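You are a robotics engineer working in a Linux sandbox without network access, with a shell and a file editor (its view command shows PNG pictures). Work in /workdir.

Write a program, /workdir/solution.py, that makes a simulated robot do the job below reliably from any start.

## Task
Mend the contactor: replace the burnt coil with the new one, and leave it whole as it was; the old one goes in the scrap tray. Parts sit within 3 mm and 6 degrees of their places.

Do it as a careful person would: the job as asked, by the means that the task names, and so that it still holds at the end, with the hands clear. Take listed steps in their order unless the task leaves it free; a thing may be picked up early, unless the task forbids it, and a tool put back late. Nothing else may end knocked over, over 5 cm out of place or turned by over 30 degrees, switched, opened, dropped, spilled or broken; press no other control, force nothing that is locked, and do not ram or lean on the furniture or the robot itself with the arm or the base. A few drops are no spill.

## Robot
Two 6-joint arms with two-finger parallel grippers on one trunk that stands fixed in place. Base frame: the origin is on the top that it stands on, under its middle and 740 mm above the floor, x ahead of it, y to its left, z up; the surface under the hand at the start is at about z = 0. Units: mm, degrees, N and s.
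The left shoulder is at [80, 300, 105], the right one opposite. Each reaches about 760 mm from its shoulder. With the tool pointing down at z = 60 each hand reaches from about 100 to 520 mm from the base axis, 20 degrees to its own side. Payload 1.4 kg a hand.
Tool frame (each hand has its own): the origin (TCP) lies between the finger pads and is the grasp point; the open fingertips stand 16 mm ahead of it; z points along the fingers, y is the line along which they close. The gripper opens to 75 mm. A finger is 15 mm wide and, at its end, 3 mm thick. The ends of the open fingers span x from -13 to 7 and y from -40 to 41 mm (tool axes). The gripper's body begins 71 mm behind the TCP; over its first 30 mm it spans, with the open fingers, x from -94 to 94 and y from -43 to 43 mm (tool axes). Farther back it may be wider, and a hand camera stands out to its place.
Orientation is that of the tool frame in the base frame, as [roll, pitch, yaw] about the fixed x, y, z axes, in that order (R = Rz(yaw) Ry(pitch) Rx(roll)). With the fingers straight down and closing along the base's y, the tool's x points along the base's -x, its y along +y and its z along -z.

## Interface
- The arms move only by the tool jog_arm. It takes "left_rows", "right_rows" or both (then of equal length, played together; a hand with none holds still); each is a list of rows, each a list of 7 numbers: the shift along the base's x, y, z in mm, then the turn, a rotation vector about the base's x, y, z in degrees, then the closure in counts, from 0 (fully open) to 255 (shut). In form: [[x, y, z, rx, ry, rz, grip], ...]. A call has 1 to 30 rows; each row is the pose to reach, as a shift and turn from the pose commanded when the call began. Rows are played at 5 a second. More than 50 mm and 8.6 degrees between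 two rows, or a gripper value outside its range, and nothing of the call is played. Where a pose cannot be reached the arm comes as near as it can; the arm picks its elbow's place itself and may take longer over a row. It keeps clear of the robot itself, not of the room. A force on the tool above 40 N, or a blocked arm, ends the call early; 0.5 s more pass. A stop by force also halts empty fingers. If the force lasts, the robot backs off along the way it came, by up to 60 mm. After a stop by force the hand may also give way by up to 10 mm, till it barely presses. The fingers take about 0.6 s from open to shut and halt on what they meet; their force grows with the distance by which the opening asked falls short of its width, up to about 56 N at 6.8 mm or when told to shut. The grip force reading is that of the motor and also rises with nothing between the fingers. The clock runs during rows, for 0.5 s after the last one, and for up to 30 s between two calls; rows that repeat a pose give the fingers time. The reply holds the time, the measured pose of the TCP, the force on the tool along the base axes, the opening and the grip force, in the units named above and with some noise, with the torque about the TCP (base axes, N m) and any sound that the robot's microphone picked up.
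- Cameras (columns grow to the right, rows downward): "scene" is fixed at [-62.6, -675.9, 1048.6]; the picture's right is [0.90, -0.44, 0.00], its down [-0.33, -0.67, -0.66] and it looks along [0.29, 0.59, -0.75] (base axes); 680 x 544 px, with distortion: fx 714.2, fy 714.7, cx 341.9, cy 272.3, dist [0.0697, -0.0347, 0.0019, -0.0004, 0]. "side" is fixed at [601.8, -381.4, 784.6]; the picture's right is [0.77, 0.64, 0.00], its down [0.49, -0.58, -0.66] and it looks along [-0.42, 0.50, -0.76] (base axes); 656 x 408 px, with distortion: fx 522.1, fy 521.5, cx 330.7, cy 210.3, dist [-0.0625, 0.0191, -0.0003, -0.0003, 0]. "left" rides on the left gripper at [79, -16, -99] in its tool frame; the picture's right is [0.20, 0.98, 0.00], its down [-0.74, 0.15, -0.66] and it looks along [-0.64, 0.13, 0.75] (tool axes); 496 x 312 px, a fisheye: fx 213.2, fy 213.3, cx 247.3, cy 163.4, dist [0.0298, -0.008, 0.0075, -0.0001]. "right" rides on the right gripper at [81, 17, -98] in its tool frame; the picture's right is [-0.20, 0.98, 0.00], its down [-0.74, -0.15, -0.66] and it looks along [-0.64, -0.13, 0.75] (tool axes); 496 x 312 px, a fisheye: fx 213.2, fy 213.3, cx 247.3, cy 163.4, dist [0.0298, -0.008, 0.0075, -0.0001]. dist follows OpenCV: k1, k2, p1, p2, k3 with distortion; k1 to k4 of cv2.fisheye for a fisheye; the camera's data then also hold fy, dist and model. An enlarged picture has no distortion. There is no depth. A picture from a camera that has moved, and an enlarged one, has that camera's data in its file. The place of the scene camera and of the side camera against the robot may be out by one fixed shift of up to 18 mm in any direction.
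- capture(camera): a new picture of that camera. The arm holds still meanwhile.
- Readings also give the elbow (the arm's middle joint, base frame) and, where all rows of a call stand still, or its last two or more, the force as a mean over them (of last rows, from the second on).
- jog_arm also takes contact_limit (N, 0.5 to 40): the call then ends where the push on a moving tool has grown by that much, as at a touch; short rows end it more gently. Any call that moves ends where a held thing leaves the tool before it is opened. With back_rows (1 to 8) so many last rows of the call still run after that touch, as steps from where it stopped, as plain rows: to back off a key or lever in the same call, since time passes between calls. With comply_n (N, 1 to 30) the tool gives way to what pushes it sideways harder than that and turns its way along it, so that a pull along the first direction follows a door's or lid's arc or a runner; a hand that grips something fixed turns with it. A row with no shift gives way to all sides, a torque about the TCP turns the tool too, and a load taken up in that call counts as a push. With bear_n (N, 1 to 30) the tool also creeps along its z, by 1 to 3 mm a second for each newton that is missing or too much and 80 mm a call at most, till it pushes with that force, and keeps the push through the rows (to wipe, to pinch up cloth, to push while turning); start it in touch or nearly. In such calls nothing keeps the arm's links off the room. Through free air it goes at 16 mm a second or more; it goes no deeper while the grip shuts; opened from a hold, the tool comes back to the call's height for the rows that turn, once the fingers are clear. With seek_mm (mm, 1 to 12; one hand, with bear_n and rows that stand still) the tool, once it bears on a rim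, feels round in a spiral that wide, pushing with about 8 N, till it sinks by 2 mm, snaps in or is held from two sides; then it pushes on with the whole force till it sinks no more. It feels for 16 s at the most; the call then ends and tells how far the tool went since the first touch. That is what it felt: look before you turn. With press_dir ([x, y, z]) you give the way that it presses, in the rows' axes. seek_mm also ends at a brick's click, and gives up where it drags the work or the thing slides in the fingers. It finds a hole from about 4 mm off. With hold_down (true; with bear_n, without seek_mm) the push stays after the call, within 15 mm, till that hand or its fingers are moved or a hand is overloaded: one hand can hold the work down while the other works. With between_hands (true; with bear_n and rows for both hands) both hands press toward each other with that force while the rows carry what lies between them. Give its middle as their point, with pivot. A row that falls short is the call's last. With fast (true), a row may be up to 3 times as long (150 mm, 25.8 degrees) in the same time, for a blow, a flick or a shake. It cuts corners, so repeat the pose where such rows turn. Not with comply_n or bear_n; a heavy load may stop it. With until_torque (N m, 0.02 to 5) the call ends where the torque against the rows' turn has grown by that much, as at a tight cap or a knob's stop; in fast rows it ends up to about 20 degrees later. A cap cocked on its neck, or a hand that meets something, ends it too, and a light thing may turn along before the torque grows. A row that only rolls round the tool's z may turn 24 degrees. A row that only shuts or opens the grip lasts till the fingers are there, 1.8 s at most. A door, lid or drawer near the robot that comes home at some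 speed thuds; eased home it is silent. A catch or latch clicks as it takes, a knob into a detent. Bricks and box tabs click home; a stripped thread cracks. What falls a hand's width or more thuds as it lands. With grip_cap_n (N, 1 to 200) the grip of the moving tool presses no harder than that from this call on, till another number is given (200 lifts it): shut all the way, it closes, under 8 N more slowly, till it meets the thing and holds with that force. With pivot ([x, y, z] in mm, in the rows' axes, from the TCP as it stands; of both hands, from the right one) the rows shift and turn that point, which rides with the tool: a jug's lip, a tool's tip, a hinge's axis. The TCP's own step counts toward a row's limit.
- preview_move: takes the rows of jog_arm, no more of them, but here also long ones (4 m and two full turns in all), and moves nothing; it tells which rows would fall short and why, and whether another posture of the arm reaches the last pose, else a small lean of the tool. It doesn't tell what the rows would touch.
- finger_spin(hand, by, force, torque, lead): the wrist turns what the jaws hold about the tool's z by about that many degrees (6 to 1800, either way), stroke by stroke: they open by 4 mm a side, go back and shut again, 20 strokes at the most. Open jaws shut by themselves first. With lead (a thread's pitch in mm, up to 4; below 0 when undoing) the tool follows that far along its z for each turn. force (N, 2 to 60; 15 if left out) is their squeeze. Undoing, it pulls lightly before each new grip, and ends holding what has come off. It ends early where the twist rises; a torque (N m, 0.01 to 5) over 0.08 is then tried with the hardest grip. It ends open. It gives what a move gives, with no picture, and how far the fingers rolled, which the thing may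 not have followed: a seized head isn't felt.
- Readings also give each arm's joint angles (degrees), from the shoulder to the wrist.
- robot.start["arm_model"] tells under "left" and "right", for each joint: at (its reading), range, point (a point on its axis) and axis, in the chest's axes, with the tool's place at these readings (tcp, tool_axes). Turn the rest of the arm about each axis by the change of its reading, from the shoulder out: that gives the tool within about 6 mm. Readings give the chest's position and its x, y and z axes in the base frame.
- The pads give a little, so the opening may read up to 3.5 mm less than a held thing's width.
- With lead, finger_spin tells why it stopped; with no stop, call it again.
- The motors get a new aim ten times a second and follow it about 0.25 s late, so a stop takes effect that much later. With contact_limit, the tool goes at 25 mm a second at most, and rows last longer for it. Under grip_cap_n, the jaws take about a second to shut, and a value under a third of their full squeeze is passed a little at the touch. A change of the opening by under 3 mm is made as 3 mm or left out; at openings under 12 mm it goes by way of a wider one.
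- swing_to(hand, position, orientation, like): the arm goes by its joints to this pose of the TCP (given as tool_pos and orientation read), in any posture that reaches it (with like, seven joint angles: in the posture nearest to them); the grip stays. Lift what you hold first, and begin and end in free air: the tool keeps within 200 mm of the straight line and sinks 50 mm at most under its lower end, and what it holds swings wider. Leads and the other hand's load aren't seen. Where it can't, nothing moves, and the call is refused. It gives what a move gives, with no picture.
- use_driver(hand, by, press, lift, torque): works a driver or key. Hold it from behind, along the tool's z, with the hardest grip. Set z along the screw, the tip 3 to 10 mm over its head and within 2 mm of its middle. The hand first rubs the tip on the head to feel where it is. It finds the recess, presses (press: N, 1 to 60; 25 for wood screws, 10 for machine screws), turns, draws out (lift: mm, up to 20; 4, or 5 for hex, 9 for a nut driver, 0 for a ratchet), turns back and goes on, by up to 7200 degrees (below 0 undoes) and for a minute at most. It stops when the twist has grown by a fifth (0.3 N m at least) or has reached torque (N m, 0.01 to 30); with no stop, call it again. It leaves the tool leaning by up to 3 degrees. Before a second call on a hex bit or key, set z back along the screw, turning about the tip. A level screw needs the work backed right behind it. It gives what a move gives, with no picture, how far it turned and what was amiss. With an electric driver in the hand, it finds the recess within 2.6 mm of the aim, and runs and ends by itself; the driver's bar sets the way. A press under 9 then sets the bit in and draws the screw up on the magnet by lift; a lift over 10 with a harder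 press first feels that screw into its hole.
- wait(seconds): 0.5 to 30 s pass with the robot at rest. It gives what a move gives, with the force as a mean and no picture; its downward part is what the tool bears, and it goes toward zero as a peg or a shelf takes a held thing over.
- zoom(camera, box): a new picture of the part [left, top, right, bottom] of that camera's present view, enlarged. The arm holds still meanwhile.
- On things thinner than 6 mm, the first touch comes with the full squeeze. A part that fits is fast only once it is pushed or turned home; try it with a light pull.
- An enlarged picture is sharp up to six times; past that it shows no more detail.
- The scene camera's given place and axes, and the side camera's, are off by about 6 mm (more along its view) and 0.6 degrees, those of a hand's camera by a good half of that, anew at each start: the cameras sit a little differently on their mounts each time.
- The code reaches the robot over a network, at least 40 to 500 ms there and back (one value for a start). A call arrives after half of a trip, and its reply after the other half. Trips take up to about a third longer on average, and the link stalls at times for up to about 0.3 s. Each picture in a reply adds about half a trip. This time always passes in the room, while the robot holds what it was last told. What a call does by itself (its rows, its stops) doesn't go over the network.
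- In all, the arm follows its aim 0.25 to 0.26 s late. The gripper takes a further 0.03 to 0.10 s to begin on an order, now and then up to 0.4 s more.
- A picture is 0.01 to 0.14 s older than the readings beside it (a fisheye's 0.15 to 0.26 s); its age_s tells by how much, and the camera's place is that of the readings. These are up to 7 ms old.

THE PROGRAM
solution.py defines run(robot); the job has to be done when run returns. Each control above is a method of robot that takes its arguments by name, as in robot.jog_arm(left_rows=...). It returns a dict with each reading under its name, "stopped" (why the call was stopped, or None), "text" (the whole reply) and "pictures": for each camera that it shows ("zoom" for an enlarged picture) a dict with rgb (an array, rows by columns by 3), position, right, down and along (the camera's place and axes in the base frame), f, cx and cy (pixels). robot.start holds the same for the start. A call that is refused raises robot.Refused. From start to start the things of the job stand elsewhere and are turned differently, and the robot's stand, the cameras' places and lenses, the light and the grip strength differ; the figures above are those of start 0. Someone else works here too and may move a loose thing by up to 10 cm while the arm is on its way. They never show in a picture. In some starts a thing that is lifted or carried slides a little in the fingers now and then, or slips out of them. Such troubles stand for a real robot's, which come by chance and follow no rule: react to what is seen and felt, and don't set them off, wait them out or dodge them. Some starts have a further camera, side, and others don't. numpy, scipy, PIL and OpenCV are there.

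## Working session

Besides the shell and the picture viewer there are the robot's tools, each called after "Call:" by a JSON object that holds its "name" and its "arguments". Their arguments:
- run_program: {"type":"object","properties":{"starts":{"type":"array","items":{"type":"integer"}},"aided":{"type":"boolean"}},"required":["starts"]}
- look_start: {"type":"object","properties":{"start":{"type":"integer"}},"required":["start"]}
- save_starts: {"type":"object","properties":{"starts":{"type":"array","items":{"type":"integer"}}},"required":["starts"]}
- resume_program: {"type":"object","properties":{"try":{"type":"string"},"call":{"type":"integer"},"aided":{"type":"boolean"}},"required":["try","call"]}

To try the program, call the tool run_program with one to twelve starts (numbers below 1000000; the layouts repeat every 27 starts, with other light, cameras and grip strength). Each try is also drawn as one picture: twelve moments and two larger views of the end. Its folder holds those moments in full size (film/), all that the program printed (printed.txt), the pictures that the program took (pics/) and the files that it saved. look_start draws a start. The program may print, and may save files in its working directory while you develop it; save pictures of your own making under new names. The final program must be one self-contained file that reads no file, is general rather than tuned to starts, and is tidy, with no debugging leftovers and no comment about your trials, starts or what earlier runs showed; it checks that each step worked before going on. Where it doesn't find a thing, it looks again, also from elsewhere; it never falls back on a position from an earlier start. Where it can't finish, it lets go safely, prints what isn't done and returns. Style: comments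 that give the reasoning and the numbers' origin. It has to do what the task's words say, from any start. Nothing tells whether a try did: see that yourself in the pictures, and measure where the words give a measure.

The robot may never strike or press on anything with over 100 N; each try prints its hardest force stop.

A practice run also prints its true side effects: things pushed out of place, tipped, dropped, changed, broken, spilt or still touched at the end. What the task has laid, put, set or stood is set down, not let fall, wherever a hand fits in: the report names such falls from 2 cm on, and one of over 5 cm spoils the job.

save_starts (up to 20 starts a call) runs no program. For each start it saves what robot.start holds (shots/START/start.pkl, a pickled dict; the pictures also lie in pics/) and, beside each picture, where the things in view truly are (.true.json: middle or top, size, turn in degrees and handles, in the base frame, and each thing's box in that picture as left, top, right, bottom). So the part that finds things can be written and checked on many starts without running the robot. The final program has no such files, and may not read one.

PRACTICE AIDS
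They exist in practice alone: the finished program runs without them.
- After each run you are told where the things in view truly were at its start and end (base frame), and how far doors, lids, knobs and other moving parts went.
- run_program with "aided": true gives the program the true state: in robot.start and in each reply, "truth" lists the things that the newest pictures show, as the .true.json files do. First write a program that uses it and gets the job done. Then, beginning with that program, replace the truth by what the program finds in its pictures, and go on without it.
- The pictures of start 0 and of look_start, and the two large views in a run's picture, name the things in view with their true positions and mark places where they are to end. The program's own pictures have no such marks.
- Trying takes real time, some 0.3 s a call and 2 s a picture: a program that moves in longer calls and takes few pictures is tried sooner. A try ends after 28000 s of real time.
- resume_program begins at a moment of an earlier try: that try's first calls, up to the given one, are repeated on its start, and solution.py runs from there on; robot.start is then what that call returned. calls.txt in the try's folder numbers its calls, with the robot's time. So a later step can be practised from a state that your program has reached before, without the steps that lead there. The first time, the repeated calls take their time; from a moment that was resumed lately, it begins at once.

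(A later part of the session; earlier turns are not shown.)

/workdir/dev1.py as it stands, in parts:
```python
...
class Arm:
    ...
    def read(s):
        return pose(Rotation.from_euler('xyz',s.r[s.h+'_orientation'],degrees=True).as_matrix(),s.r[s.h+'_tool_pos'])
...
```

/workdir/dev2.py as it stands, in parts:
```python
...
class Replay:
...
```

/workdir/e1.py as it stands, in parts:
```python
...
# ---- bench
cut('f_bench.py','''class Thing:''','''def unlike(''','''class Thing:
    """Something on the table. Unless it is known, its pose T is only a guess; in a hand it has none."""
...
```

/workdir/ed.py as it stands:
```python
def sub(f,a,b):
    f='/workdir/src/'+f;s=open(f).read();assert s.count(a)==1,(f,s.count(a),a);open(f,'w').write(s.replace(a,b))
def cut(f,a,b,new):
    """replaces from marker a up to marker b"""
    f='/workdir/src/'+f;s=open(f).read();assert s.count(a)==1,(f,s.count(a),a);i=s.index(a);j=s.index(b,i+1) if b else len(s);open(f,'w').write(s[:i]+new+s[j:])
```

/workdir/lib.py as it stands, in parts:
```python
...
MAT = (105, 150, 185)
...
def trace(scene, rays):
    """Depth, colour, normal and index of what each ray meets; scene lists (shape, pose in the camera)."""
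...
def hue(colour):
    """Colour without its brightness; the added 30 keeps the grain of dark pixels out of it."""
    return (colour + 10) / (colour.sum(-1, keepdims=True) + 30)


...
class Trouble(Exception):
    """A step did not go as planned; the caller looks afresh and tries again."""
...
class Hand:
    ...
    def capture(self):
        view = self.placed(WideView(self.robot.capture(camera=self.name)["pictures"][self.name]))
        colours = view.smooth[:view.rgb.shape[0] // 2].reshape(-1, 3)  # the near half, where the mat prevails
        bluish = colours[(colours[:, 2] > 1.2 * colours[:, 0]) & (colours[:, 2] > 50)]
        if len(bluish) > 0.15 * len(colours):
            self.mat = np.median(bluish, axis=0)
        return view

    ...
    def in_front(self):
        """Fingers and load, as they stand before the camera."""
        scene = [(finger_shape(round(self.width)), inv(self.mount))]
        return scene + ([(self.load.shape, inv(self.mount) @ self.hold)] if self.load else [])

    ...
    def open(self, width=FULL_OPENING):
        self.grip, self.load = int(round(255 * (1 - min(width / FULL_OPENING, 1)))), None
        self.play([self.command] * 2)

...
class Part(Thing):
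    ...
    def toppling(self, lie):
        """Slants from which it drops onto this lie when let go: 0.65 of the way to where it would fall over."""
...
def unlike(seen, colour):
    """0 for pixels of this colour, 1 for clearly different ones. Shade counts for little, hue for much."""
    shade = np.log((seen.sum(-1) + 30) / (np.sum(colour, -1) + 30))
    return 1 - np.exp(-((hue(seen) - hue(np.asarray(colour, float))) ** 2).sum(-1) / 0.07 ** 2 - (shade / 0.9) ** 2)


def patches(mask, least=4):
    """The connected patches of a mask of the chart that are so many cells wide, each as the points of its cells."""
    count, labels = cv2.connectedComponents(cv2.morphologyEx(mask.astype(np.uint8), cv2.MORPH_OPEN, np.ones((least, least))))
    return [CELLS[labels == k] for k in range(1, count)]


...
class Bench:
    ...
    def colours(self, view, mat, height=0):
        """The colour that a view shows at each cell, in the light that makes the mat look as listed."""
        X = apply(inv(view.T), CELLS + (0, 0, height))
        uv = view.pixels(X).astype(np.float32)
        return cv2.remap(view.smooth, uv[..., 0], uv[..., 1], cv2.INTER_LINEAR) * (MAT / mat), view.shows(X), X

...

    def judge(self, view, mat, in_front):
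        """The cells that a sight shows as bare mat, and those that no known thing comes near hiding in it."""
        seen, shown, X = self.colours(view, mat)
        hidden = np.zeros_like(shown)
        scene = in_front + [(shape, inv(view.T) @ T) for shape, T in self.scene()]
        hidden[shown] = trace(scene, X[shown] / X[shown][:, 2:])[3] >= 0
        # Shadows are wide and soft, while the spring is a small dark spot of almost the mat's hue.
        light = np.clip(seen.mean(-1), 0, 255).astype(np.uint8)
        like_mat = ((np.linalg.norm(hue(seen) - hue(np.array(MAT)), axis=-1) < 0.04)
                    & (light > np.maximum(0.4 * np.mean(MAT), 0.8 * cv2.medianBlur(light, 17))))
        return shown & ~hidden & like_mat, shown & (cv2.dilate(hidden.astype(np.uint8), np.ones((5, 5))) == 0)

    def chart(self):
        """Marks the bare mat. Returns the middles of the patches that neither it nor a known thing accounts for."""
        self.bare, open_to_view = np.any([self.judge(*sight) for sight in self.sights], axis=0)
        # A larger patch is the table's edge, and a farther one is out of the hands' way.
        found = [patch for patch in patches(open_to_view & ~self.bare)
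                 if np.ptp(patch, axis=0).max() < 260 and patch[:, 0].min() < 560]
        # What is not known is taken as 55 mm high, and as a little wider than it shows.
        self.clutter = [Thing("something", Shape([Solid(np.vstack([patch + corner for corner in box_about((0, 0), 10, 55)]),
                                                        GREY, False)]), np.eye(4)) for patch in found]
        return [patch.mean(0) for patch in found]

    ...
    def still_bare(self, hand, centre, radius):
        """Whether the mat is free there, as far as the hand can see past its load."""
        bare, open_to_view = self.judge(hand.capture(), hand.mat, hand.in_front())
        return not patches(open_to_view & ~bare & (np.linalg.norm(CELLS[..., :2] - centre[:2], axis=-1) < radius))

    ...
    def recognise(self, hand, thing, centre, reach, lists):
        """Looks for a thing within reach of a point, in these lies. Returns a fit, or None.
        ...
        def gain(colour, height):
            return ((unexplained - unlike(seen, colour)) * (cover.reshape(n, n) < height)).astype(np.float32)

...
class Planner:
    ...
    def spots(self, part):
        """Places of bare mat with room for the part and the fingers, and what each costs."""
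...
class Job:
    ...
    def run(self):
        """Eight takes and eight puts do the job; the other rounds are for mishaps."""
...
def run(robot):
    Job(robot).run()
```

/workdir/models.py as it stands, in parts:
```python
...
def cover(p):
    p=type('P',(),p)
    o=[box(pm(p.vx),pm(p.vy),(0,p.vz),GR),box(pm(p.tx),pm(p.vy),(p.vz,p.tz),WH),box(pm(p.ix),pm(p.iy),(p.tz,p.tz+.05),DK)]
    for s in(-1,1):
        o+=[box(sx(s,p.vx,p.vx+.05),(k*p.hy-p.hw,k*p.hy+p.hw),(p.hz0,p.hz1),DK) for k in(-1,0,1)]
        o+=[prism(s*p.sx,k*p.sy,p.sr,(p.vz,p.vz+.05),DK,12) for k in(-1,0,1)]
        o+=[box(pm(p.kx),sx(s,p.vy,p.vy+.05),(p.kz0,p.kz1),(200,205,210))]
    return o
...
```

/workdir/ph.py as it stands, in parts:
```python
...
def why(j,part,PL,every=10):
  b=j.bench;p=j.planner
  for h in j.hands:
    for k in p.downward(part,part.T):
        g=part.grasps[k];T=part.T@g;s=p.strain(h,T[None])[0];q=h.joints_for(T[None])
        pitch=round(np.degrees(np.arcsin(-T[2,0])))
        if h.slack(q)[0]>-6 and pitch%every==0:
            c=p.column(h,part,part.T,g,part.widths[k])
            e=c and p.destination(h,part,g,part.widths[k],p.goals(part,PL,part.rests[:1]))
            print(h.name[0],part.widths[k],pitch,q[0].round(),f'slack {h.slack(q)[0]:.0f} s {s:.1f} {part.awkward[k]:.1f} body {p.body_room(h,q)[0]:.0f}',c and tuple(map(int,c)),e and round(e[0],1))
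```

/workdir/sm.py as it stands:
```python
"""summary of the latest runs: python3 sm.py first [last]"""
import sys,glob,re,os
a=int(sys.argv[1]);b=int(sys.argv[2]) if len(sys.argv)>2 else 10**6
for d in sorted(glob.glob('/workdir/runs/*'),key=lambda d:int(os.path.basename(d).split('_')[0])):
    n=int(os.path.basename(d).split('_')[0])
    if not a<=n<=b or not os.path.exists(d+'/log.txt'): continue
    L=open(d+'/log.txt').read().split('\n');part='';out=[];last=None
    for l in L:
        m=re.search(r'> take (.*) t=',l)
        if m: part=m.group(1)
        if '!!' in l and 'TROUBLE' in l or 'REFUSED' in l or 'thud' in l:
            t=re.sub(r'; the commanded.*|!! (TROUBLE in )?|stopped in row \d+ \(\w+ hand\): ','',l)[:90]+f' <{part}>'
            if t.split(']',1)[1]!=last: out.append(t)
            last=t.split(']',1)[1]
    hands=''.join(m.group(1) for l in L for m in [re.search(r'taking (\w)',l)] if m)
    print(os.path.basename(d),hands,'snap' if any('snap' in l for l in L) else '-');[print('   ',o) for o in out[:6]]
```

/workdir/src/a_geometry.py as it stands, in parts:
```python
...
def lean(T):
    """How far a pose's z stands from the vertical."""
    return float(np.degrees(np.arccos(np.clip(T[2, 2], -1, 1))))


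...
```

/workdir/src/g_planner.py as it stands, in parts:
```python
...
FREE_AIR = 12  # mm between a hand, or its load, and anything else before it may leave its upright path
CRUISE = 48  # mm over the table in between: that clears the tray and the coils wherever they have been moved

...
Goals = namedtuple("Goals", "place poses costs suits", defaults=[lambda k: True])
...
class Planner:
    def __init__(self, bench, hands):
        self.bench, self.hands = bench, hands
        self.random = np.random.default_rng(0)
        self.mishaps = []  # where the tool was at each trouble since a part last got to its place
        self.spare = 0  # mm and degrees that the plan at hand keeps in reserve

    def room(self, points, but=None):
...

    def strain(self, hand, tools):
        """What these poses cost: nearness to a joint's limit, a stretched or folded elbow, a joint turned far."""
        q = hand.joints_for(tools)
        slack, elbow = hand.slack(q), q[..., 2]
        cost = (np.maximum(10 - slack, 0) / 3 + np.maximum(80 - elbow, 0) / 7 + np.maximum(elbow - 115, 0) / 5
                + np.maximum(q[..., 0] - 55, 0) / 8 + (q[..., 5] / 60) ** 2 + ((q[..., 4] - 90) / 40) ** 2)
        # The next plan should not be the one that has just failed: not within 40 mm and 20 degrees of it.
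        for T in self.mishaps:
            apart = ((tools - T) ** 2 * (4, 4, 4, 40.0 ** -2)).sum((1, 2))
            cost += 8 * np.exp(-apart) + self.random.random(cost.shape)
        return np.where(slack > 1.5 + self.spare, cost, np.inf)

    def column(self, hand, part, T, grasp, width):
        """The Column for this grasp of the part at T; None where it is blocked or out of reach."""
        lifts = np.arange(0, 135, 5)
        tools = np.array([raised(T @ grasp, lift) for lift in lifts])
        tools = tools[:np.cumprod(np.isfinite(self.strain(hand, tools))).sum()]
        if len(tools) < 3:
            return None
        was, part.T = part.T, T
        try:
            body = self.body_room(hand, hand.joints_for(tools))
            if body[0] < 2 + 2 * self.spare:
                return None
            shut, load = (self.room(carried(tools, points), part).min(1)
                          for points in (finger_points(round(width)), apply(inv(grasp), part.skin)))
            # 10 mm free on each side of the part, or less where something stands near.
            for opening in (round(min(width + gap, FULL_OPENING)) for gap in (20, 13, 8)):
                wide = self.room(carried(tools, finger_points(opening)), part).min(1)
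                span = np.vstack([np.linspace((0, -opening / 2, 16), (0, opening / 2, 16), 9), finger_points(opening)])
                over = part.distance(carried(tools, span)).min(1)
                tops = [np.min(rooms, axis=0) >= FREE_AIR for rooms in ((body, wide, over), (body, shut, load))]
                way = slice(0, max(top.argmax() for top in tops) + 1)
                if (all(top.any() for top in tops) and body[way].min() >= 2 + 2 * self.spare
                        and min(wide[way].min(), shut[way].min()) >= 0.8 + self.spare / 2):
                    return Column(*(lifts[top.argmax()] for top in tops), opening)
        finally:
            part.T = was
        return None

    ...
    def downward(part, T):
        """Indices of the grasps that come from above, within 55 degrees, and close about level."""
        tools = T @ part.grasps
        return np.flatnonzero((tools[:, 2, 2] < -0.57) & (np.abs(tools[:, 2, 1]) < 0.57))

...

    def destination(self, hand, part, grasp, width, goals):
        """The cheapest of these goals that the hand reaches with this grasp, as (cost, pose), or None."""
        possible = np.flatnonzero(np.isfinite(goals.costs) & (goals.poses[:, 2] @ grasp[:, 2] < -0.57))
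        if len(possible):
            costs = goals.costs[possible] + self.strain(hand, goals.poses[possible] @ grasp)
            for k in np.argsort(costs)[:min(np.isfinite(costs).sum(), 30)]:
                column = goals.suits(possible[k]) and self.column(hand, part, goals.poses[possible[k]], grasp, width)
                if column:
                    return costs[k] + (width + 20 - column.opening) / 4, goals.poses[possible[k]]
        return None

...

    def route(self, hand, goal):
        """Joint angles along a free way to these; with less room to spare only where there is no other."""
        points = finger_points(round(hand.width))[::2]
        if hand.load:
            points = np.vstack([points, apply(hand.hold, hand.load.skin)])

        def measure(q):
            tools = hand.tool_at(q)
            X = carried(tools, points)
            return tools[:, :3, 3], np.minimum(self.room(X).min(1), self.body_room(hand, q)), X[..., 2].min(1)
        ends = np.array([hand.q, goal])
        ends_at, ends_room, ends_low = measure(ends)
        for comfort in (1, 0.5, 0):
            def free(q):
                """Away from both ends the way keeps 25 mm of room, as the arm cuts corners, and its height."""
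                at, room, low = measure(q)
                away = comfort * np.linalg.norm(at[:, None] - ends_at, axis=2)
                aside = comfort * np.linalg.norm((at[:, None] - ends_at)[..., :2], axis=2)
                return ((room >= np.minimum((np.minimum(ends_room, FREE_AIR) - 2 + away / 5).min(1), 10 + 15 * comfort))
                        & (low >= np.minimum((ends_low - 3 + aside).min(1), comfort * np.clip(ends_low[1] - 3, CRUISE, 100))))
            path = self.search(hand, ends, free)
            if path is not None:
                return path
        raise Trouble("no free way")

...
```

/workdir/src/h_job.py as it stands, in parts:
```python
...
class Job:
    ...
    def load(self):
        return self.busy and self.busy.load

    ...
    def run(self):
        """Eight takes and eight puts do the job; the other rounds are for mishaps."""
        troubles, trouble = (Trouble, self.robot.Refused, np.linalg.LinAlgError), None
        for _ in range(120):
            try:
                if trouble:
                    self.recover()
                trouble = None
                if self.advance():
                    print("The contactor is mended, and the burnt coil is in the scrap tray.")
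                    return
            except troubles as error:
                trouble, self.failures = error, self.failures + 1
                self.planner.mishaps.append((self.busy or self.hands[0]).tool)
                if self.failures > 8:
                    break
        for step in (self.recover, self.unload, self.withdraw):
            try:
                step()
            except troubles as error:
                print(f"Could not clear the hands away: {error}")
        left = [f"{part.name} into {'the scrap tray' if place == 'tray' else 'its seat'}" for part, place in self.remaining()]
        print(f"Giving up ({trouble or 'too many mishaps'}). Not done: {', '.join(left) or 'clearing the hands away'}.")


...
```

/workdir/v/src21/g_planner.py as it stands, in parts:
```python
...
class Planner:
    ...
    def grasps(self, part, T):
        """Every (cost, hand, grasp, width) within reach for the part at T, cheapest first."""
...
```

```bash
cd /workdir && python3 - <<'E'
from ed import *
import re
f='g_planner.py'
sub(f,'''        self.spare = 0  # mm and degrees that the plan at hand keeps in reserve
''','')
sub(f,'''CRUISE = 48''','''SPARE = 1.5  # mm and degrees that a plan keeps in reserve, as a part never sits in the fingers quite as planned
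CRUISE = 48''')
s=open('src/'+f).read()
s=s.replace('self.spare','spare')
open('src/'+f,'w').write(s)
sub(f,'def strain(self, hand, tools):','def strain(self, hand, tools, spare):')
sub(f,'def column(self, hand, part, T, grasp, width):','def column(self, hand, part, T, grasp, width, spare):')
sub(f,'self.strain(hand, tools))).sum()]','self.strain(hand, tools, spare))).sum()]')
cut(f,'    def destination(','    def route(','''    def destination(self, hand, part, grasp, width, goals, spare):
        """The cheapest of these goals that the hand reaches with this grasp, as (cost, pose, column), or None."""
        possible = np.flatnonzero(np.isfinite(goals.costs) & (goals.poses[:, 2] @ grasp[:, 2] < -0.57))
        if len(possible):
            costs = goals.costs[possible] + self.strain(hand, goals.poses[possible] @ grasp, spare)
            for k in np.argsort(costs)[:min(np.isfinite(costs).sum(), 30)]:
                T = goals.poses[possible[k]]
                column = goals.suits(possible[k]) and self.column(hand, part, T, grasp, width, spare)
                if column:
                    return costs[k] + (width + 20 - column.opening) / 4, T, column
        return None

    def stops(self, part, rests, onward, slanted=False):
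        """Goals on the table, in these rests, from which one new grasp takes the part to the onward goals."""
        grips = [(hand, part.grasps[k], part.widths[k]) for hand in self.hands for rest in rests
                 for k in self.random.permutation(self.downward(part, rest))[:60 // len(rests)]]
        grips = [(hand, *grip) for hand, *grip in grips if self.destination(hand, part, *grip, onward, SPARE)]
        pairs = [(lie, rest) for rest in rests for lie in (part.toppling(rest) if slanted else [rest])]
        released, settled = (self.goals(part, "table", lies) for lies in zip(*pairs))
        strains = np.array([self.strain(hand, settled.poses @ grasp, SPARE) for hand, grasp, _ in grips]
                           + [np.full(len(settled.poses), np.inf)])

        @lru_cache(maxsize=None)
        def suits(k):
            return any(self.column(grips[j][0], part, settled.poses[k], *grips[j][1:], SPARE)
                       for j in np.argsort(strains[:, k])[:6] if np.isfinite(strains[j, k]))
        return Goals("table", released.poses, released.costs + strains.min(0), suits)

    def stages(self, part, T, place):
        """Where a part that lies as in T may go next, best first: to its place, or to a stop on the way."""
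        upright, lie = part.rests[:1], max(part.rests, key=lambda rest: rest[2, :3] @ T[2, :3])
        final = self.goals(part, place, upright)
        yield final
        if lean(T) < 45:
            if place != "table":
                yield self.stops(part, upright, final)
            return
        # A fallen part is stood up by quarter turns, after a stop that gives it the heading for that.
        standing = self.goals(part, "table", upright + part.toppling(upright[0]))
        yield standing
        if place == "tray":
            yield self.goals(part, place, [lie])
        if lean(T) > 120:
            standing = self.stops(part, [rest for rest in part.rests if 60 < lean(rest) < 120], standing, slanted=True)
            yield standing
        yield self.stops(part, [lie], standing)

    def best_grip(self, part, place, spare):
        """The hand and grasp with which the part comes nearest to its place, as (hand, grasp, width, column)."""
        usable = self.downward(part, part.T)
        choices = [(cost + part.awkward[k], hand, part.grasps[k], part.widths[k]) for hand in self.hands
                   for k, cost in zip(usable, self.strain(hand, part.T @ part.grasps[usable], spare)) if cost < np.inf]
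        choices.sort(key=lambda choice: choice[0])

        @lru_cache(maxsize=None)
        def column(k):
            return self.column(choices[k][1], part, part.T, *choices[k][2:], spare)
        for goals in self.stages(part, part.T, place) if any(map(column, range(len(choices)))) else ():
            found = []
            for k, (cost, hand, grasp, width) in enumerate(choices[:200]):
                end = column(k) and self.destination(hand, part, grasp, width, goals, spare)
                if end:
                    found.append((cost + end[0] + (width + 20 - column(k).opening) / 4, k))
                if len(found) == 8:
                    break
            if found:
                k = min(found)[1]
                return *choices[k][1:], column(k)
        return None

    def taking(self, part, place):
        """The best grip; failing that a tighter one, or one that only brings the part to a better spot."""
        for aim, spare in product(dict.fromkeys((place, "table")), (SPARE, 0.3)):
            grip = self.best_grip(part, aim, spare)
            if grip:
                return grip
        raise Trouble(f"no hand can get at the {part.name}")

    def leaving(self, hand, place):
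        """Where the hand takes its load, as (place, pose, column)."""
        for aim in dict.fromkeys((place, "table")):
            for goals in self.stages(hand.load, hand.tool @ hand.hold, aim):
                end = self.destination(hand, hand.load, inv(hand.hold), hand.width, goals, 0)
                if end:
                    return goals.place, *end[1:]
        raise Trouble(f"there is no place for the {hand.load.name}")

''')
sub('h_job.py','for _ in range(120):','for _ in range(80):')
E
sed -i 's/p.strain(h,T\[None\])/p.strain(h,T[None],.3)/; s/g,part.widths\[k\])$/g,part.widths[k],.3)/; s/part.rests\[:1\]))$/part.rests[:1]),.3)/' ph.py
python3 build.py; export OMP_NUM_THREADS=1 OPENBLAS_NUM_THREADS=1; (timeout 550 python3 ph2.py fall 35 1;timeout 550 python3 ph2.py fall 41 1; timeout 400 python3 ph2.py fall 47 35 > v/p1.txt 2>&1 & timeout 400 python3 ph.py `seq 0 19` > v/p2.txt 2>&1; wait) ; wc -l v/p1.txt; grep '!!\|Error' v/p1.txt | cut -c1-200;  grep -c . v/p2.txt; grep '!!\|Error' v/p2.txt; grep -o "^[0-9]* \|[a-z]*:[lr][-0-9]*>ta([0-9,-]*) \(new\|bur\):[lr][-0-9]*>[st][er]" v/p2.txt | grep -B1 "^\(new\|bur\)" | tr '\n' ' '
```

```text
35 base[350.  80.] cover [ 440. -145.] lean 90 gap 15 r10>ta(151,-41)L90 l-30>ta(382,268) l15>ta(358,268) l-20>se 16s
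41 base[350.  80.] carrier [362. -22.] lean 133 gap 15 r-3>ta(194,-45)L90 l27>ta(214,244) l-20>ta(310,436) l5>se 63s
27 v/p1.txt
53 base[350. -70.] new coil [ 236. -267.] lean 90 gap 6 !!no hand can get at the new coil 1s
55 base[300.  80.] cover [192. 195.] lean 136 gap 22 !!no hand can get at the cover 0s
57 base[250. -20.] spring [337. 111.] lean 90 gap 20 !!there is no place for the spring 18s
71 base[300.  80.] carrier [222. 263.] lean 90 gap 9 !!no hand can get at the carrier 0s
20
3  bur:r20>ta(406,-356) bur:r-20>tr -- spr:r15>ta(214,100) bur:r0>tr new:l-40>ta(310,340) new:l0>se -- 12  bur:r20>ta(406,-356) bur:r-20>tr -- spr:l15>ta(166,-20) bur:l25>tr new:l20>ta(382,-44) new:r25>se 
```

```bash
cd /workdir && mkdir -p v/old && cp v/lib25.py v/old/lib.py && cp lib.py v/newlib.py && cat > t33.py <<'E'
import sys;sys.path[:0]=['/workdir/v/old','/workdir/v']
import lib,newlib
from dev2 import *
# chart differences
for d in ['025_start4','025_start1','025_start7','025_start8','025_start9','025_start10']:
    rb=Replay('runs/'+d,287 if d[-2:]=='t4' else 62);j=Job(rb)
    c=Bench.chart
    def cc(s):
        old=Bench.judge;Bench.judge=newlib.Bench.judge;r1=c(s);b1=s.bare.sum();Bench.judge=old;r=c(s)
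        if d[-2:]=='t4' and N[0]>200 or N[0]>44 : print(d,N[0],np.round(r)[:,:2].tolist(),'new',np.round(r1)[:,:2].tolist(),s.bare.sum()-b1)
        return r
    Bench.chart=cc
    try: j.run()
    except End: pass
    Bench.chart=c
for until in (229,235):
    rb=Replay('runs/025_start4',until,sys.stdout and None);j=Job(rb)
    old=Bench.recognise
    def rr(s,*a):
        if N[0]>=until-1:
            LOG[0]=sys.stdout;newlib.Fit=Fit;return newlib.Bench.recognise(s,*a)
        return old(s,*a)
    Bench.recognise=rr
    try: j.run()
    except End: pass
    Bench.recognise=old
E
python3 t33.py 2>&1 | cut -c1-220
```

```text
025_start4 50 [[192.0, -539.0]] new [[192.0, -539.0]] 76
025_start4 249 [[193.0, -539.0]] new [[193.0, -539.0], [192.0, 66.0]] 126
025_start4 285 [[175.0, -559.0]] new [[175.0, -559.0]] 107
025_start1 48 [[142.0, -28.0]] new [[139.0, -29.0]] 159
025_start1 48 [[142.0, -28.0]] new [[139.0, -29.0]] 159
Traceback (most recent call last):
  File "/workdir/t33.py", line 13, in <module>
    try: j.run()
         ~~~~~^^
  File "/workdir/v/old/lib.py", line 1851, in run
    if self.advance():
       ~~~~~~~~~~~~^^
  File "/workdir/v/old/lib.py", line 1827, in advance
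    self.put(self.busy, "table") if self.load else self.find(lost[0])
                                                   ~~~~~~~~~^^^^^^^^^
  File "/workdir/dev2.py", line 66, in g
    try: r=f(self,*a,**k)
           ~^^^^^^^^^^^^^
  File "/workdir/v/old/lib.py", line 1619, in find
    bench.chart()
    ~~~~~~~~~~~^^
  File "/workdir/t33.py", line 10, in cc
    if d[-2:]=='t4' and N[0]>200 or N[0]>44 : print(d,N[0],np.round(r)[:,:2].tolist(),'new',np.round(r1)[:,:2].tolist(),s.bare.sum()-b1)
                                                           ~~~~~~~~~~~^^^^^^
IndexError: too many indices for array: array is 1-dimensional, but 2 were indexed
```

```bash
cd /workdir && python3 - <<'E'
from ed import *
f='f_bench.py'
cut(f,'    def judge(','        # A larger patch','''    def judge(self, view, mat, in_front):
        """The cells that a sight shows as mat, those that no known thing comes near hiding, and its dark spots."""
        seen, shown, X = self.colours(view, mat)
        hidden = np.zeros_like(shown)
        scene = in_front + [(shape, inv(view.T) @ T) for shape, T in self.scene()]
        hidden[shown] = trace(scene, X[shown] / X[shown][:, 2:])[3] >= 0
        light = np.clip(seen.mean(-1), 0, 255).astype(np.uint8)
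        like_mat = (np.linalg.norm(hue(seen) - hue(np.array(MAT)), axis=-1) < 0.04) & (light > 0.4 * np.mean(MAT))
        clear = shown & (cv2.dilate(hidden.astype(np.uint8), np.ones((5, 5))) == 0)
        # Shadows are wide and soft, while the spring is a small dark spot of almost the mat's hue.
        return shown & ~hidden & like_mat, clear, clear & (light < 0.8 * cv2.medianBlur(light, 17))

    def chart(self):
        """Marks the bare mat. Returns the middles of the patches that neither it nor a known thing accounts for."""
        mat, clear, dark = np.sum([self.judge(*sight) for sight in self.sights], axis=0)
        self.bare = (mat > 0) & (dark <= 0.55 * clear)
''')
sub(f,'patches(open_to_view & ~self.bare)','patches((clear > 0) & ~self.bare)')
sub(f,'''        bare, open_to_view = self.judge(hand.capture(), hand.mat, hand.in_front())
        return not patches(open_to_view & ~bare & (np''','''        mat, clear, _ = self.judge(hand.capture(), hand.mat, hand.in_front())
        return not patches(clear & ~mat & (np''')
E
python3 build.py; cp lib.py v/newlib.py; python3 - <<'E'
s=open('/workdir/t33.py').read()
s=s.replace("r1=c(s)","r1=newlib.Bench.chart(s)").replace("np.round(r)[:,:2].tolist()","[x[:2].round().tolist() for x in r]").replace("np.round(r1)[:,:2].tolist()","[x[:2].round().tolist() for x in r1]")
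open('/workdir/t33.py','w').write(s)
E
python3 t33.py 2>&1 | cut -c1-220
```

```text
025_start4 50 [[192.0, -539.0]] new [[192.0, -539.0]] 8
025_start4 249 [[193.0, -539.0]] new [[193.0, -539.0], [189.0, 64.0]] 59
025_start4 285 [[175.0, -559.0]] new [[175.0, -559.0], [185.0, 65.0]] 88
025_start1 48 [[142.0, -28.0]] new [[140.0, -29.0]] 57
025_start1 48 [[142.0, -28.0]] new [[140.0, -29.0]] 57
025_start1 51 [] new [] 46
025_start7 46 [[212.0, -446.0], [309.0, -616.0], [466.0, -616.0], [568.0, -616.0]] new [[212.0, -446.0], [309.0, -616.0], [466.0, -616.0], [568.0, -616.0]] 26
025_start8 48 [[630.0, -612.0]] new [[630.0, -612.0]] 22
025_start9 45 [] new [] 86
025_start10 50 [[220.0, -343.0], [527.0, 346.0]] new [[218.0, -342.0], [527.0, 346.0]] 7
[229]   route right n=107 top=183
[235]     fit SPRING q=0.81 n=520 f=732 d=[0.1 0.3 0.1 0.  0.  1.2]
[235]     fit SPRING q=0.82 n=517 f=732 d=[ 0.   0.  -0.1  0.   0.1  0.1]
[235]     fit SPRING q=0.78 n=494 f=732 d=[-0.5  0.2 -0.4  0.1  0.3  8.2]
[235]     fit SPRING q=0.78 n=493 f=732 d=[ 0.3 -1.3 -0.3 -0.   0.4 10.9]
```

```bash
cd /workdir && cat > t34.py <<'E'
import sys;sys.path[:0]=['/workdir/v/old','/workdir/v']
import lib,newlib
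from dev2 import *
for until in (229,235):
    rb=Replay('runs/025_start4',until);j=Job(rb)
    old=Bench.recognise
    def rr(s,*a):
        if N[0]>=until-1:
            f=cv2.filter2D;S=[]
            def ff(g,d,m,**k): r=f(g,d,m,**k);S.append((r.max(),m.sum(),g));return r
            cv2.filter2D=ff
            try: return newlib.Bench.recognise(s,*a)
            finally:
                cv2.filter2D=f;print(until,a[0].mat,[(round(float(x)),int(y)) for x,y,_ in S[:4]]);cv2.imwrite(f'v/g{until}.png',cv2.resize(np.clip(128+200*S[0][2],0,255).astype(np.uint8),(372,372),interpolation=0))
        return old(s,*a)
    Bench.recognise=rr
    try: j.run()
    except End: pass
    Bench.recognise=old
cv2.imwrite('v/a.png',np.hstack([cv2.imread(f'v/g{u}.png') for u in (229,235)]))
E
python3 t34.py
```

```text
229 [ 80.47 101.61 119.52] [(37, 183), (38, 185), (38, 186), (38, 187)]
235 [ 99.18 123.09 141.35] [(76, 262), (80, 270), (79, 270), (76, 267)]
```

View /workdir/v/a.png

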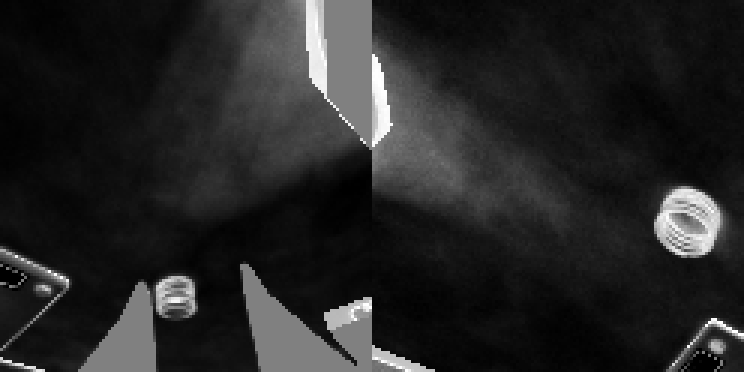

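```bash
cd /workdir && python3 - <<'E'
from ed import *
sub('f_bench.py','''            return ((unexplained - unlike(seen, colour)) * (cover.reshape(n, n) < height)).astype(np.float32)''','''            """What each pixel gains by this colour; 0.2 is allowed for the perspective, which changes as it slides."""
            return ((unexplained - unlike(seen, colour) + 0.2) * (cover.reshape(n, n) < height)).astype(np.float32)''')
E
python3 build.py; cp lib.py v/lib26.py; cat solution.py
```

```text
import sys;sys.path.insert(0,'/workdir')
from dev2 import *
def run(robot):
    spy=Spy(robot)
    try: Job(spy).run()
    except End: print('CUT by the dev watchdog')
    finally: spy.dump();log('real',time.time()-spy.t0,'cpu',time.process_time())
```

Call:
{"name": "run_program", "arguments": {"starts": [4,9,11,12,13,14,15,16,17,18,19]}}

```text
start 4: the program ran to its end; ended at 852 s after 516 calls; force stops 0; side effects: none; picture: runs/026_start4/film.png
truly, at the start (base frame, mm): new coil middle [250.0, 79.0, 16.0], turned -160.0 degrees; contactor cover middle [300.0, -70.0, 69.0], turned -90.0 degrees; scrap tray top [468.0, -320.0, 3.0], turned -100.0 degrees; scrap tray middle [468.0, -320.0, 18.0], turned -100.0 degrees; leaflet middle [504.0, 12.0, 133.0], turned -99.0 degrees; green coil middle [150.0, -530.0, 25.0], turned 9.0 degrees
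truly, at the end (base frame, mm): new coil middle [300.0, -70.0, 36.0], turned 90.0 degrees; contactor cover middle [300.0, -70.0, 69.0], turned -90.0 degrees; burnt coil middle [467.0, -320.0, 20.0], turned -92.0 degrees; scrap tray top [468.0, -320.0, 3.0], turned -100.0 degrees; green coil middle [150.0, -530.0, 25.0], turned 9.0 degrees; scrap tray middle [468.0, -320.0, 18.0], turned -100.0 degrees
The contactor is mended, and the burnt coil is in the scrap tray.

start 9: the program ran to its end; ended at 768 s after 478 calls; force stops 0; side effects: none; picture: runs/026_start9/film.png
truly, at the start (base frame, mm): new coil middle [206.0, 229.0, 16.0], turned 37.0 degrees; contactor cover middle [250.0, -20.0, 69.0], turned -90.0 degrees; scrap tray top [304.0, -253.0, 3.0], turned -83.0 degrees; scrap tray middle [304.0, -253.0, 18.0], turned -83.0 degrees; leaflet middle [516.0, 13.0, 133.0], turned -87.0 degrees; green coil middle [100.0, -480.0, 25.0], turned 9.0 degrees
truly, at the end (base frame, mm): new coil middle [250.0, -20.0, 36.0], turned 90.0 degrees; contact carrier middle [249.0, -20.0, 79.0], turned -90.0 degrees; contactor cover middle [250.0, -20.0, 69.0], turned -90.0 degrees; burnt coil middle [303.0, -253.0, 20.0], turned -62.0 degrees; scrap tray top [304.0, -253.0, 3.0], turned -83.0 degrees; green coil middle [100.0, -480.0, 25.0], turned 9.0 degrees; scrap tray middle [304.0, -253.0, 18.0], turned -83.0 degrees
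The contactor is mended, and the burnt coil is in the scrap tray.

start 11: the program ran to its end; ended at 747 s after 454 calls; force stops 0; side effects: none; picture: runs/026_start11/film.png
truly, at the start (base frame, mm): new coil middle [270.0, 220.0, 16.0], turned 146.0 degrees; contactor cover middle [300.0, -20.0, 69.0], turned -90.0 degrees; scrap tray top [358.0, -297.0, 3.0], turned -118.0 degrees; scrap tray middle [358.0, -297.0, 18.0], turned -118.0 degrees; leaflet middle [563.0, 49.0, 133.0], turned -95.0 degrees; green coil middle [150.0, -480.0, 25.0], turned 9.0 degrees
truly, at the end (base frame, mm): new coil middle [300.0, -21.0, 36.0], turned 91.0 degrees; return spring middle [300.0, -20.0, 58.0], turned -92.0 degrees; contact carrier middle [299.0, -20.0, 79.0], turned -90.0 degrees; contactor cover middle [300.0, -20.0, 69.0], turned -90.0 degrees; burnt coil middle [358.0, -295.0, 20.0], turned -91.0 degrees; scrap tray top [358.0, -297.0, 3.0], turned -118.0 degrees; green coil middle [150.0, -480.0, 25.0], turned 9.0 degrees; scrap tray middle [358.0, -297.0, 18.0], turned -118.0 degrees
The contactor is mended, and the burnt coil is in the scrap tray.

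start 12: the program ran to its end; ended at 511 s after 227 calls; force stops 0; side effects: none; picture: runs/026_start12/film.png
truly, at the start (base frame, mm): new coil middle [324.0, 111.0, 16.0], turned 159.0 degrees; contactor cover middle [300.0, -20.0, 69.0], turned -90.0 degrees; scrap tray top [243.0, -325.0, 3.0], turned -105.0 degrees; scrap tray middle [243.0, -325.0, 18.0], turned -105.0 degrees; leaflet middle [541.0, -9.0, 133.0], turned -92.0 degrees; green coil middle [150.0, -480.0, 25.0], turned 9.0 degrees
truly, at the end (base frame, mm): new coil middle [324.0, 111.0, 16.0], turned 159.0 degrees; return spring middle [300.0, -26.0, 64.0], turned -63.0 degrees; contact carrier middle [294.0, -204.0, 20.0], turned -110.0 degrees; contactor cover middle [420.0, -376.0, 45.0], turned -120.0 degrees; burnt coil middle [300.0, -19.0, 36.0], turned -90.0 degrees; scrap tray top [243.0, -325.0, 3.0], turned -105.0 degrees; green coil middle [150.0, -480.0, 25.0], turned 9.0 degrees; scrap tray middle [243.0, -325.0, 18.0], turned -105.0 degrees
Giving up (no hand can get at the spring). Not done: burnt coil into the scrap tray, new coil into its seat, spring into its seat, carrier into its seat, cover into its seat.

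start 13: the program ran to its end; ended at 848 s after 482 calls; force stops 0; side effects: none; picture: runs/026_start13/film.png
truly, at the start (base frame, mm): new coil middle [437.0, 80.0, 16.0], turned 6.0 degrees; contactor cover middle [350.0, 80.0, 69.0], turned -90.0 degrees; scrap tray top [298.0, -142.0, 3.0], turned -67.0 degrees; scrap tray middle [298.0, -142.0, 18.0], turned -67.0 degrees; green coil middle [200.0, -380.0, 25.0], turned 9.0 degrees; leaflet middle [615.0, 168.0, 133.0], turned -91.0 degrees
truly, at the end (base frame, mm): new coil middle [350.0, 80.0, 36.0], turned -90.0 degrees; return spring middle [351.0, 80.0, 58.0], turned -98.0 degrees; contact carrier middle [350.0, 80.0, 79.0], turned -90.0 degrees; contactor cover middle [350.0, 80.0, 69.0], turned -90.0 degrees; burnt coil middle [297.0, -144.0, 20.0], turned -150.0 degrees; scrap tray top [298.0, -142.0, 3.0], turned -67.0 degrees; green coil middle [200.0, -380.0, 25.0], turned 9.0 degrees; scrap tray middle [298.0, -142.0, 18.0], turned -67.0 degrees
The contactor is mended, and the burnt coil is in the scrap tray.

start 14: the program ran to its end; ended at 34 s after 25 calls; force stops 0; side effects: none; picture: runs/026_start14/film.png
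truly, at the start (base frame, mm): new coil middle [324.0, 183.0, 16.0], turned -94.0 degrees; contactor cover middle [350.0, 30.0, 69.0], turned -90.0 degrees; scrap tray top [279.0, -242.0, 3.0], turned -80.0 degrees; scrap tray middle [279.0, -242.0, 18.0], turned -80.0 degrees; leaflet middle [584.0, 129.0, 133.0], turned -104.0 degrees; green coil middle [200.0, -430.0, 25.0], turned 9.0 degrees
truly, at the end (base frame, mm): new coil middle [324.0, 183.0, 16.0], turned -94.0 degrees; contactor cover middle [350.0, 30.0, 69.0], turned -90.0 degrees; scrap tray top [279.0, -242.0, 3.0], turned -80.0 degrees; scrap tray middle [279.0, -242.0, 18.0], turned -80.0 degrees; green coil middle [200.0, -430.0, 25.0], turned 9.0 degrees
Could not clear the hands away: out of reach
Giving up (out of reach). Not done: burnt coil into the scrap tray, new coil into its seat, spring into its seat, carrier into its seat, cover into its seat.

start 15: the program ran to its end; ended at 511 s after 331 calls; force stops 0; side effects: none; picture: runs/026_start15/film.png
truly, at the start (base frame, mm): new coil middle [273.0, 35.0, 16.0], turned 122.0 degrees; contactor cover middle [350.0, -70.0, 69.0], turned -90.0 degrees; scrap tray top [317.0, -212.0, 3.0], turned -88.0 degrees; scrap tray middle [317.0, -212.0, 18.0], turned -88.0 degrees; leaflet middle [589.0, -162.0, 133.0], turned -86.0 degrees; green coil middle [200.0, -530.0, 25.0], turned 9.0 degrees
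truly, at the end (base frame, mm): new coil middle [349.0, -70.0, 36.0], turned 90.0 degrees; contactor cover middle [350.0, -70.0, 69.0], turned -89.0 degrees; burnt coil middle [317.0, -213.0, 20.0], turned -58.0 degrees; scrap tray top [317.0, -212.0, 3.0], turned -88.0 degrees; green coil middle [200.0, -530.0, 25.0], turned 9.0 degrees; scrap tray middle [317.0, -212.0, 18.0], turned -88.0 degrees
The contactor is mended, and the burnt coil is in the scrap tray.

start 16: the program ran to its end; ended at 754 s after 436 calls; force stops 0; side effects: none; picture: runs/026_start16/film.png
truly, at the start (base frame, mm): new coil middle [357.0, 138.0, 16.0], turned -105.0 degrees; contactor cover middle [350.0, -20.0, 69.0], turned -90.0 degrees; scrap tray top [464.0, -321.0, 3.0], turned -126.0 degrees; scrap tray middle [464.0, -321.0, 18.0], turned -126.0 degrees; leaflet middle [540.0, 108.0, 133.0], turned -85.0 degrees; green coil middle [200.0, -480.0, 25.0], turned 9.0 degrees
truly, at the end (base frame, mm): new coil middle [351.0, -20.0, 36.0], turned -90.0 degrees; contactor cover middle [350.0, -20.0, 69.0], turned -90.0 degrees; burnt coil middle [464.0, -320.0, 20.0], turned -59.0 degrees; scrap tray top [464.0, -321.0, 3.0], turned -126.0 degrees; green coil middle [200.0, -480.0, 25.0], turned 9.0 degrees; scrap tray middle [464.0, -321.0, 18.0], turned -126.0 degrees
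The contactor is mended, and the burnt coil is in the scrap tray.

start 17: the program ran to its end; ended at 856 s after 453 calls; force stops 0; side effects: none; picture: runs/026_start17/film.png
truly, at the start (base frame, mm): new coil middle [322.0, 100.0, 16.0], turned 112.0 degrees; contactor cover middle [350.0, -20.0, 69.0], turned -90.0 degrees; scrap tray top [311.0, -299.0, 3.0], turned -69.0 degrees; scrap tray middle [311.0, -299.0, 18.0], turned -69.0 degrees; leaflet middle [532.0, 43.0, 133.0], turned -93.0 degrees; green coil middle [200.0, -480.0, 25.0], turned 9.0 degrees
truly, at the end (base frame, mm): new coil middle [350.0, -20.0, 36.0], turned 90.0 degrees; contactor cover middle [350.0, -20.0, 69.0], turned -90.0 degrees; burnt coil middle [310.0, -299.0, 20.0], turned -89.0 degrees; scrap tray top [311.0, -299.0, 3.0], turned -69.0 degrees; green coil middle [200.0, -480.0, 25.0], turned 9.0 degrees; scrap tray middle [311.0, -299.0, 18.0], turned -69.0 degrees
The contactor is mended, and the burnt coil is in the scrap tray.

start 18: the program ran to its end; ended at 720 s after 371 calls; force stops 0; side effects: none; picture: runs/026_start18/film.png
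truly, at the start (base frame, mm): new coil middle [369.0, 79.0, 16.0], turned -155.0 degrees; contactor cover middle [350.0, -20.0, 69.0], turned -90.0 degrees; scrap tray top [312.0, -243.0, 3.0], turned -56.0 degrees; scrap tray middle [312.0, -243.0, 18.0], turned -56.0 degrees; leaflet middle [606.0, -134.0, 133.0], turned -92.0 degrees; green coil middle [200.0, -480.0, 25.0], turned 9.0 degrees
truly, at the end (base frame, mm): new coil middle [351.0, -21.0, 36.0], turned 90.0 degrees; return spring middle [351.0, -20.0, 58.0], turned -90.0 degrees; contact carrier middle [350.0, -20.0, 79.0], turned -90.0 degrees; contactor cover middle [350.0, -20.0, 69.0], turned -90.0 degrees; burnt coil middle [312.0, -242.0, 20.0], turned -62.0 degrees; scrap tray top [312.0, -243.0, 3.0], turned -56.0 degrees; green coil middle [200.0, -480.0, 25.0], turned 9.0 degrees; scrap tray middle [312.0, -243.0, 18.0], turned -56.0 degrees
The contactor is mended, and the burnt coil is in the scrap tray.

start 19: the program ran to its end; ended at 820 s after 510 calls; force stops 0; side effects: none; picture: runs/026_start19/film.png
truly, at the start (base frame, mm): new coil middle [221.0, 170.0, 16.0], turned -17.0 degrees; contactor cover middle [300.0, 80.0, 69.0], turned -90.0 degrees; scrap tray top [339.0, -93.0, 3.0], turned -74.0 degrees; scrap tray middle [339.0, -93.0, 18.0], turned -74.0 degrees; green coil middle [150.0, -380.0, 25.0], turned 9.0 degrees; leaflet middle [526.0, 46.0, 133.0], turned -91.0 degrees
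truly, at the end (base frame, mm): new coil middle [300.0, 80.0, 36.0], turned -90.0 degrees; return spring middle [300.0, 80.0, 58.0], turned -85.0 degrees; contactor cover middle [300.0, 80.0, 69.0], turned -90.0 degrees; burnt coil middle [337.0, -90.0, 20.0], turned -146.0 degrees; scrap tray top [339.0, -93.0, 3.0], turned -74.0 degrees; green coil middle [150.0, -380.0, 25.0], turned 9.0 degrees; scrap tray middle [339.0, -93.0, 18.0], turned -74.0 degrees
The contactor is mended, and the burnt coil is in the scrap tray.
```

```bash
cd /workdir && python3 sm.py 26; head -20 runs/026_start14/log.txt | cut -c1-250; python3 - <<'E'
import pickle
s,c=pickle.load(open('/workdir/runs/026_start14/calls.pkl','rb'))
print({k:v for k,v in s.items() if 'tool_pos' in k or 'joint' in k or 'orient' in k})
for k in range(0,9):
    print(k,c[k][0],len(list(c[k][1].values())[0]),[l for l in c[k][2]['text'].split('\n') if 'reach' in l or 'tool_pos' in l or 'joint a' in l][:6])
E
```

```text
026_start15 rrrrrrrr snap
026_start9 rlrrlllrrrlr snap
026_start19 llllrlllll snap
026_start12 rlr -
    [212] find: the spring was not found <spring table>
    [218] taking: no hand can get at the spring <spring table>
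026_start13 lllllrlllll snap
026_start18 lrrrlrrrll snap
    [162] steer: the work is not seen <new coil seat>
026_start14  -
026_start4 rrrrrrrrrr snap
026_start16 rrrrrllrrr snap
    [155] straight: the held thing left the tool <burnt coil tray>
026_start11 lrrrrrrrl snap
026_start17 rrrrlrrr snap
    [314] insert: the spring stops short of its seat <spring seat>
[2]     fit fingers q=0.71 n=248 f=426 d=[ 2.5 -1.  -3.2  0.3  0.5  0.3]
[3]   route left n=50 top=166
[5]   route right n=2 top=165
[6] > recover  t=15.4
[8]   route right n=2 top=165
[9] > recover  t=18.7
[11] > recover  t=20.5
[13] > recover  t=22.3
[15] > recover  t=24.1
[16] > unload  t=25.0
[17] > recover  t=25.9
[18] > unload  t=26.9
[19] > recover  t=27.8
[20] > unload  t=28.7
[21] > recover  t=29.6
[22] > unload  t=30.5
[23] > recover  t=31.4
[24] > unload  t=32.3
[24] > unload  t=32.3
[24]   route right n=51 top=165
{'left_tool_pos': [396.8, 295.5, 110.4], 'left_orientation': [-179.5, -0.8, -179.8], 'left_joint angles': [0.5, 25.1, 0.0, 77.3, 78.4, 89.5, 0.6], 'right_tool_pos': [410.9, -294.3, 130.7], 'right_orientation': [179.4, 4.0, 180.0], 'right_joint angles': [0.6, 23.9, 0.0, 73.7, 78.3, 89.5, 0.7]}
0 jog_arm 11 ['left_tool_pos: [220.3, 300.9, 165.6]', 'left_joint angles: [5.3, -14.7, 0.0, 108.1, 86.7, 90.2, -19.9]', 'right_tool_pos: [410.9, -293.9, 130.8]', 'right_joint angles: [0.7, 23.9, 0.0, 73.7, 78.3, 89.5, 0.7]']
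1 zoom 4 []
2 jog_arm 2 ['left_tool_pos: [220.3, 301.3, 165.6]', 'left_joint angles: [5.1, -14.8, 0.0, 108.1, 86.7, 90.2, -19.9]', 'right_tool_pos: [410.9, -294.0, 130.8]', 'right_joint angles: [0.7, 23.9, 0.0, 73.7, 78.3, 89.5, 0.7]']
3 jog_arm 24 ['left_tool_pos: [120.0, 439.8, 165.7]', 'left_joint angles: [-67.3, -15.8, 0.0, 108.9, 86.9, 90.1, 2.6]', 'right_tool_pos: [410.9, -293.9, 130.8]', 'right_joint angles: [0.7, 23.9, 0.0, 73.7, 78.3, 89.5, 0.7]']
4 jog_arm 11 ['left_tool_pos: [120.0, 439.7, 165.8]', 'left_joint angles: [-67.4, -15.8, 0.0, 108.8, 87.0, 90.1, 2.6]', 'right_tool_pos: [227.6, -298.5, 162.8]', 'right_joint angles: [5.5, -15.1, 0.0, 108.7, 84.3, 90.0, -19.4]']
5 jog_arm 4 ['left_tool_pos: [120.0, 439.7, 165.8]', 'left_joint angles: [-67.4, -15.8, 0.0, 108.8, 87.0, 90.1, 2.6]', 'right_tool_pos: [228.1, -299.3, 163.2]', 'right_joint angles: [5.2, -15.0, 0.0, 108.6, 84.3, 89.9, -19.8]']
6 jog_arm 1 ['left_tool_pos: [120.0, 439.7, 165.8]', 'left_joint angles: [-67.4, -15.8, 0.0, 108.8, 87.0, 90.1, 2.6]', 'right_tool_pos: [228.6, -299.2, 163.3]', 'right_joint angles: [5.3, -15.0, 0.0, 108.5, 84.2, 90.0, -19.7]']
7 jog_arm 4 ['left_tool_pos: [120.0, 439.7, 165.8]', 'left_joint angles: [-67.4, -15.8, 0.0, 108.8, 87.0, 90.1, 2.6]', 'right_tool_pos: [228.1, -298.7, 163.3]', 'right_joint angles: [5.5, -15.0, 0.0, 108.5, 84.3, 90.0, -19.7]']
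8 jog_arm 4 ['left_tool_pos: [120.0, 439.7, 165.8]', 'left_joint angles: [-67.4, -15.8, 0.0, 108.8, 87.0, 90.1, 2.6]', 'right_tool_pos: [229.0, -299.3, 163.4]', 'right_joint angles: [5.1, -14.8, 0.0, 108.4, 84.3, 89.9, -19.7]', 'right hand out of reach, approached as far as the arm can: row 1 (row 1: joint 4 at its end (1 is at the shoulder); short by 5.0 mm and 1.0 degrees)']
```

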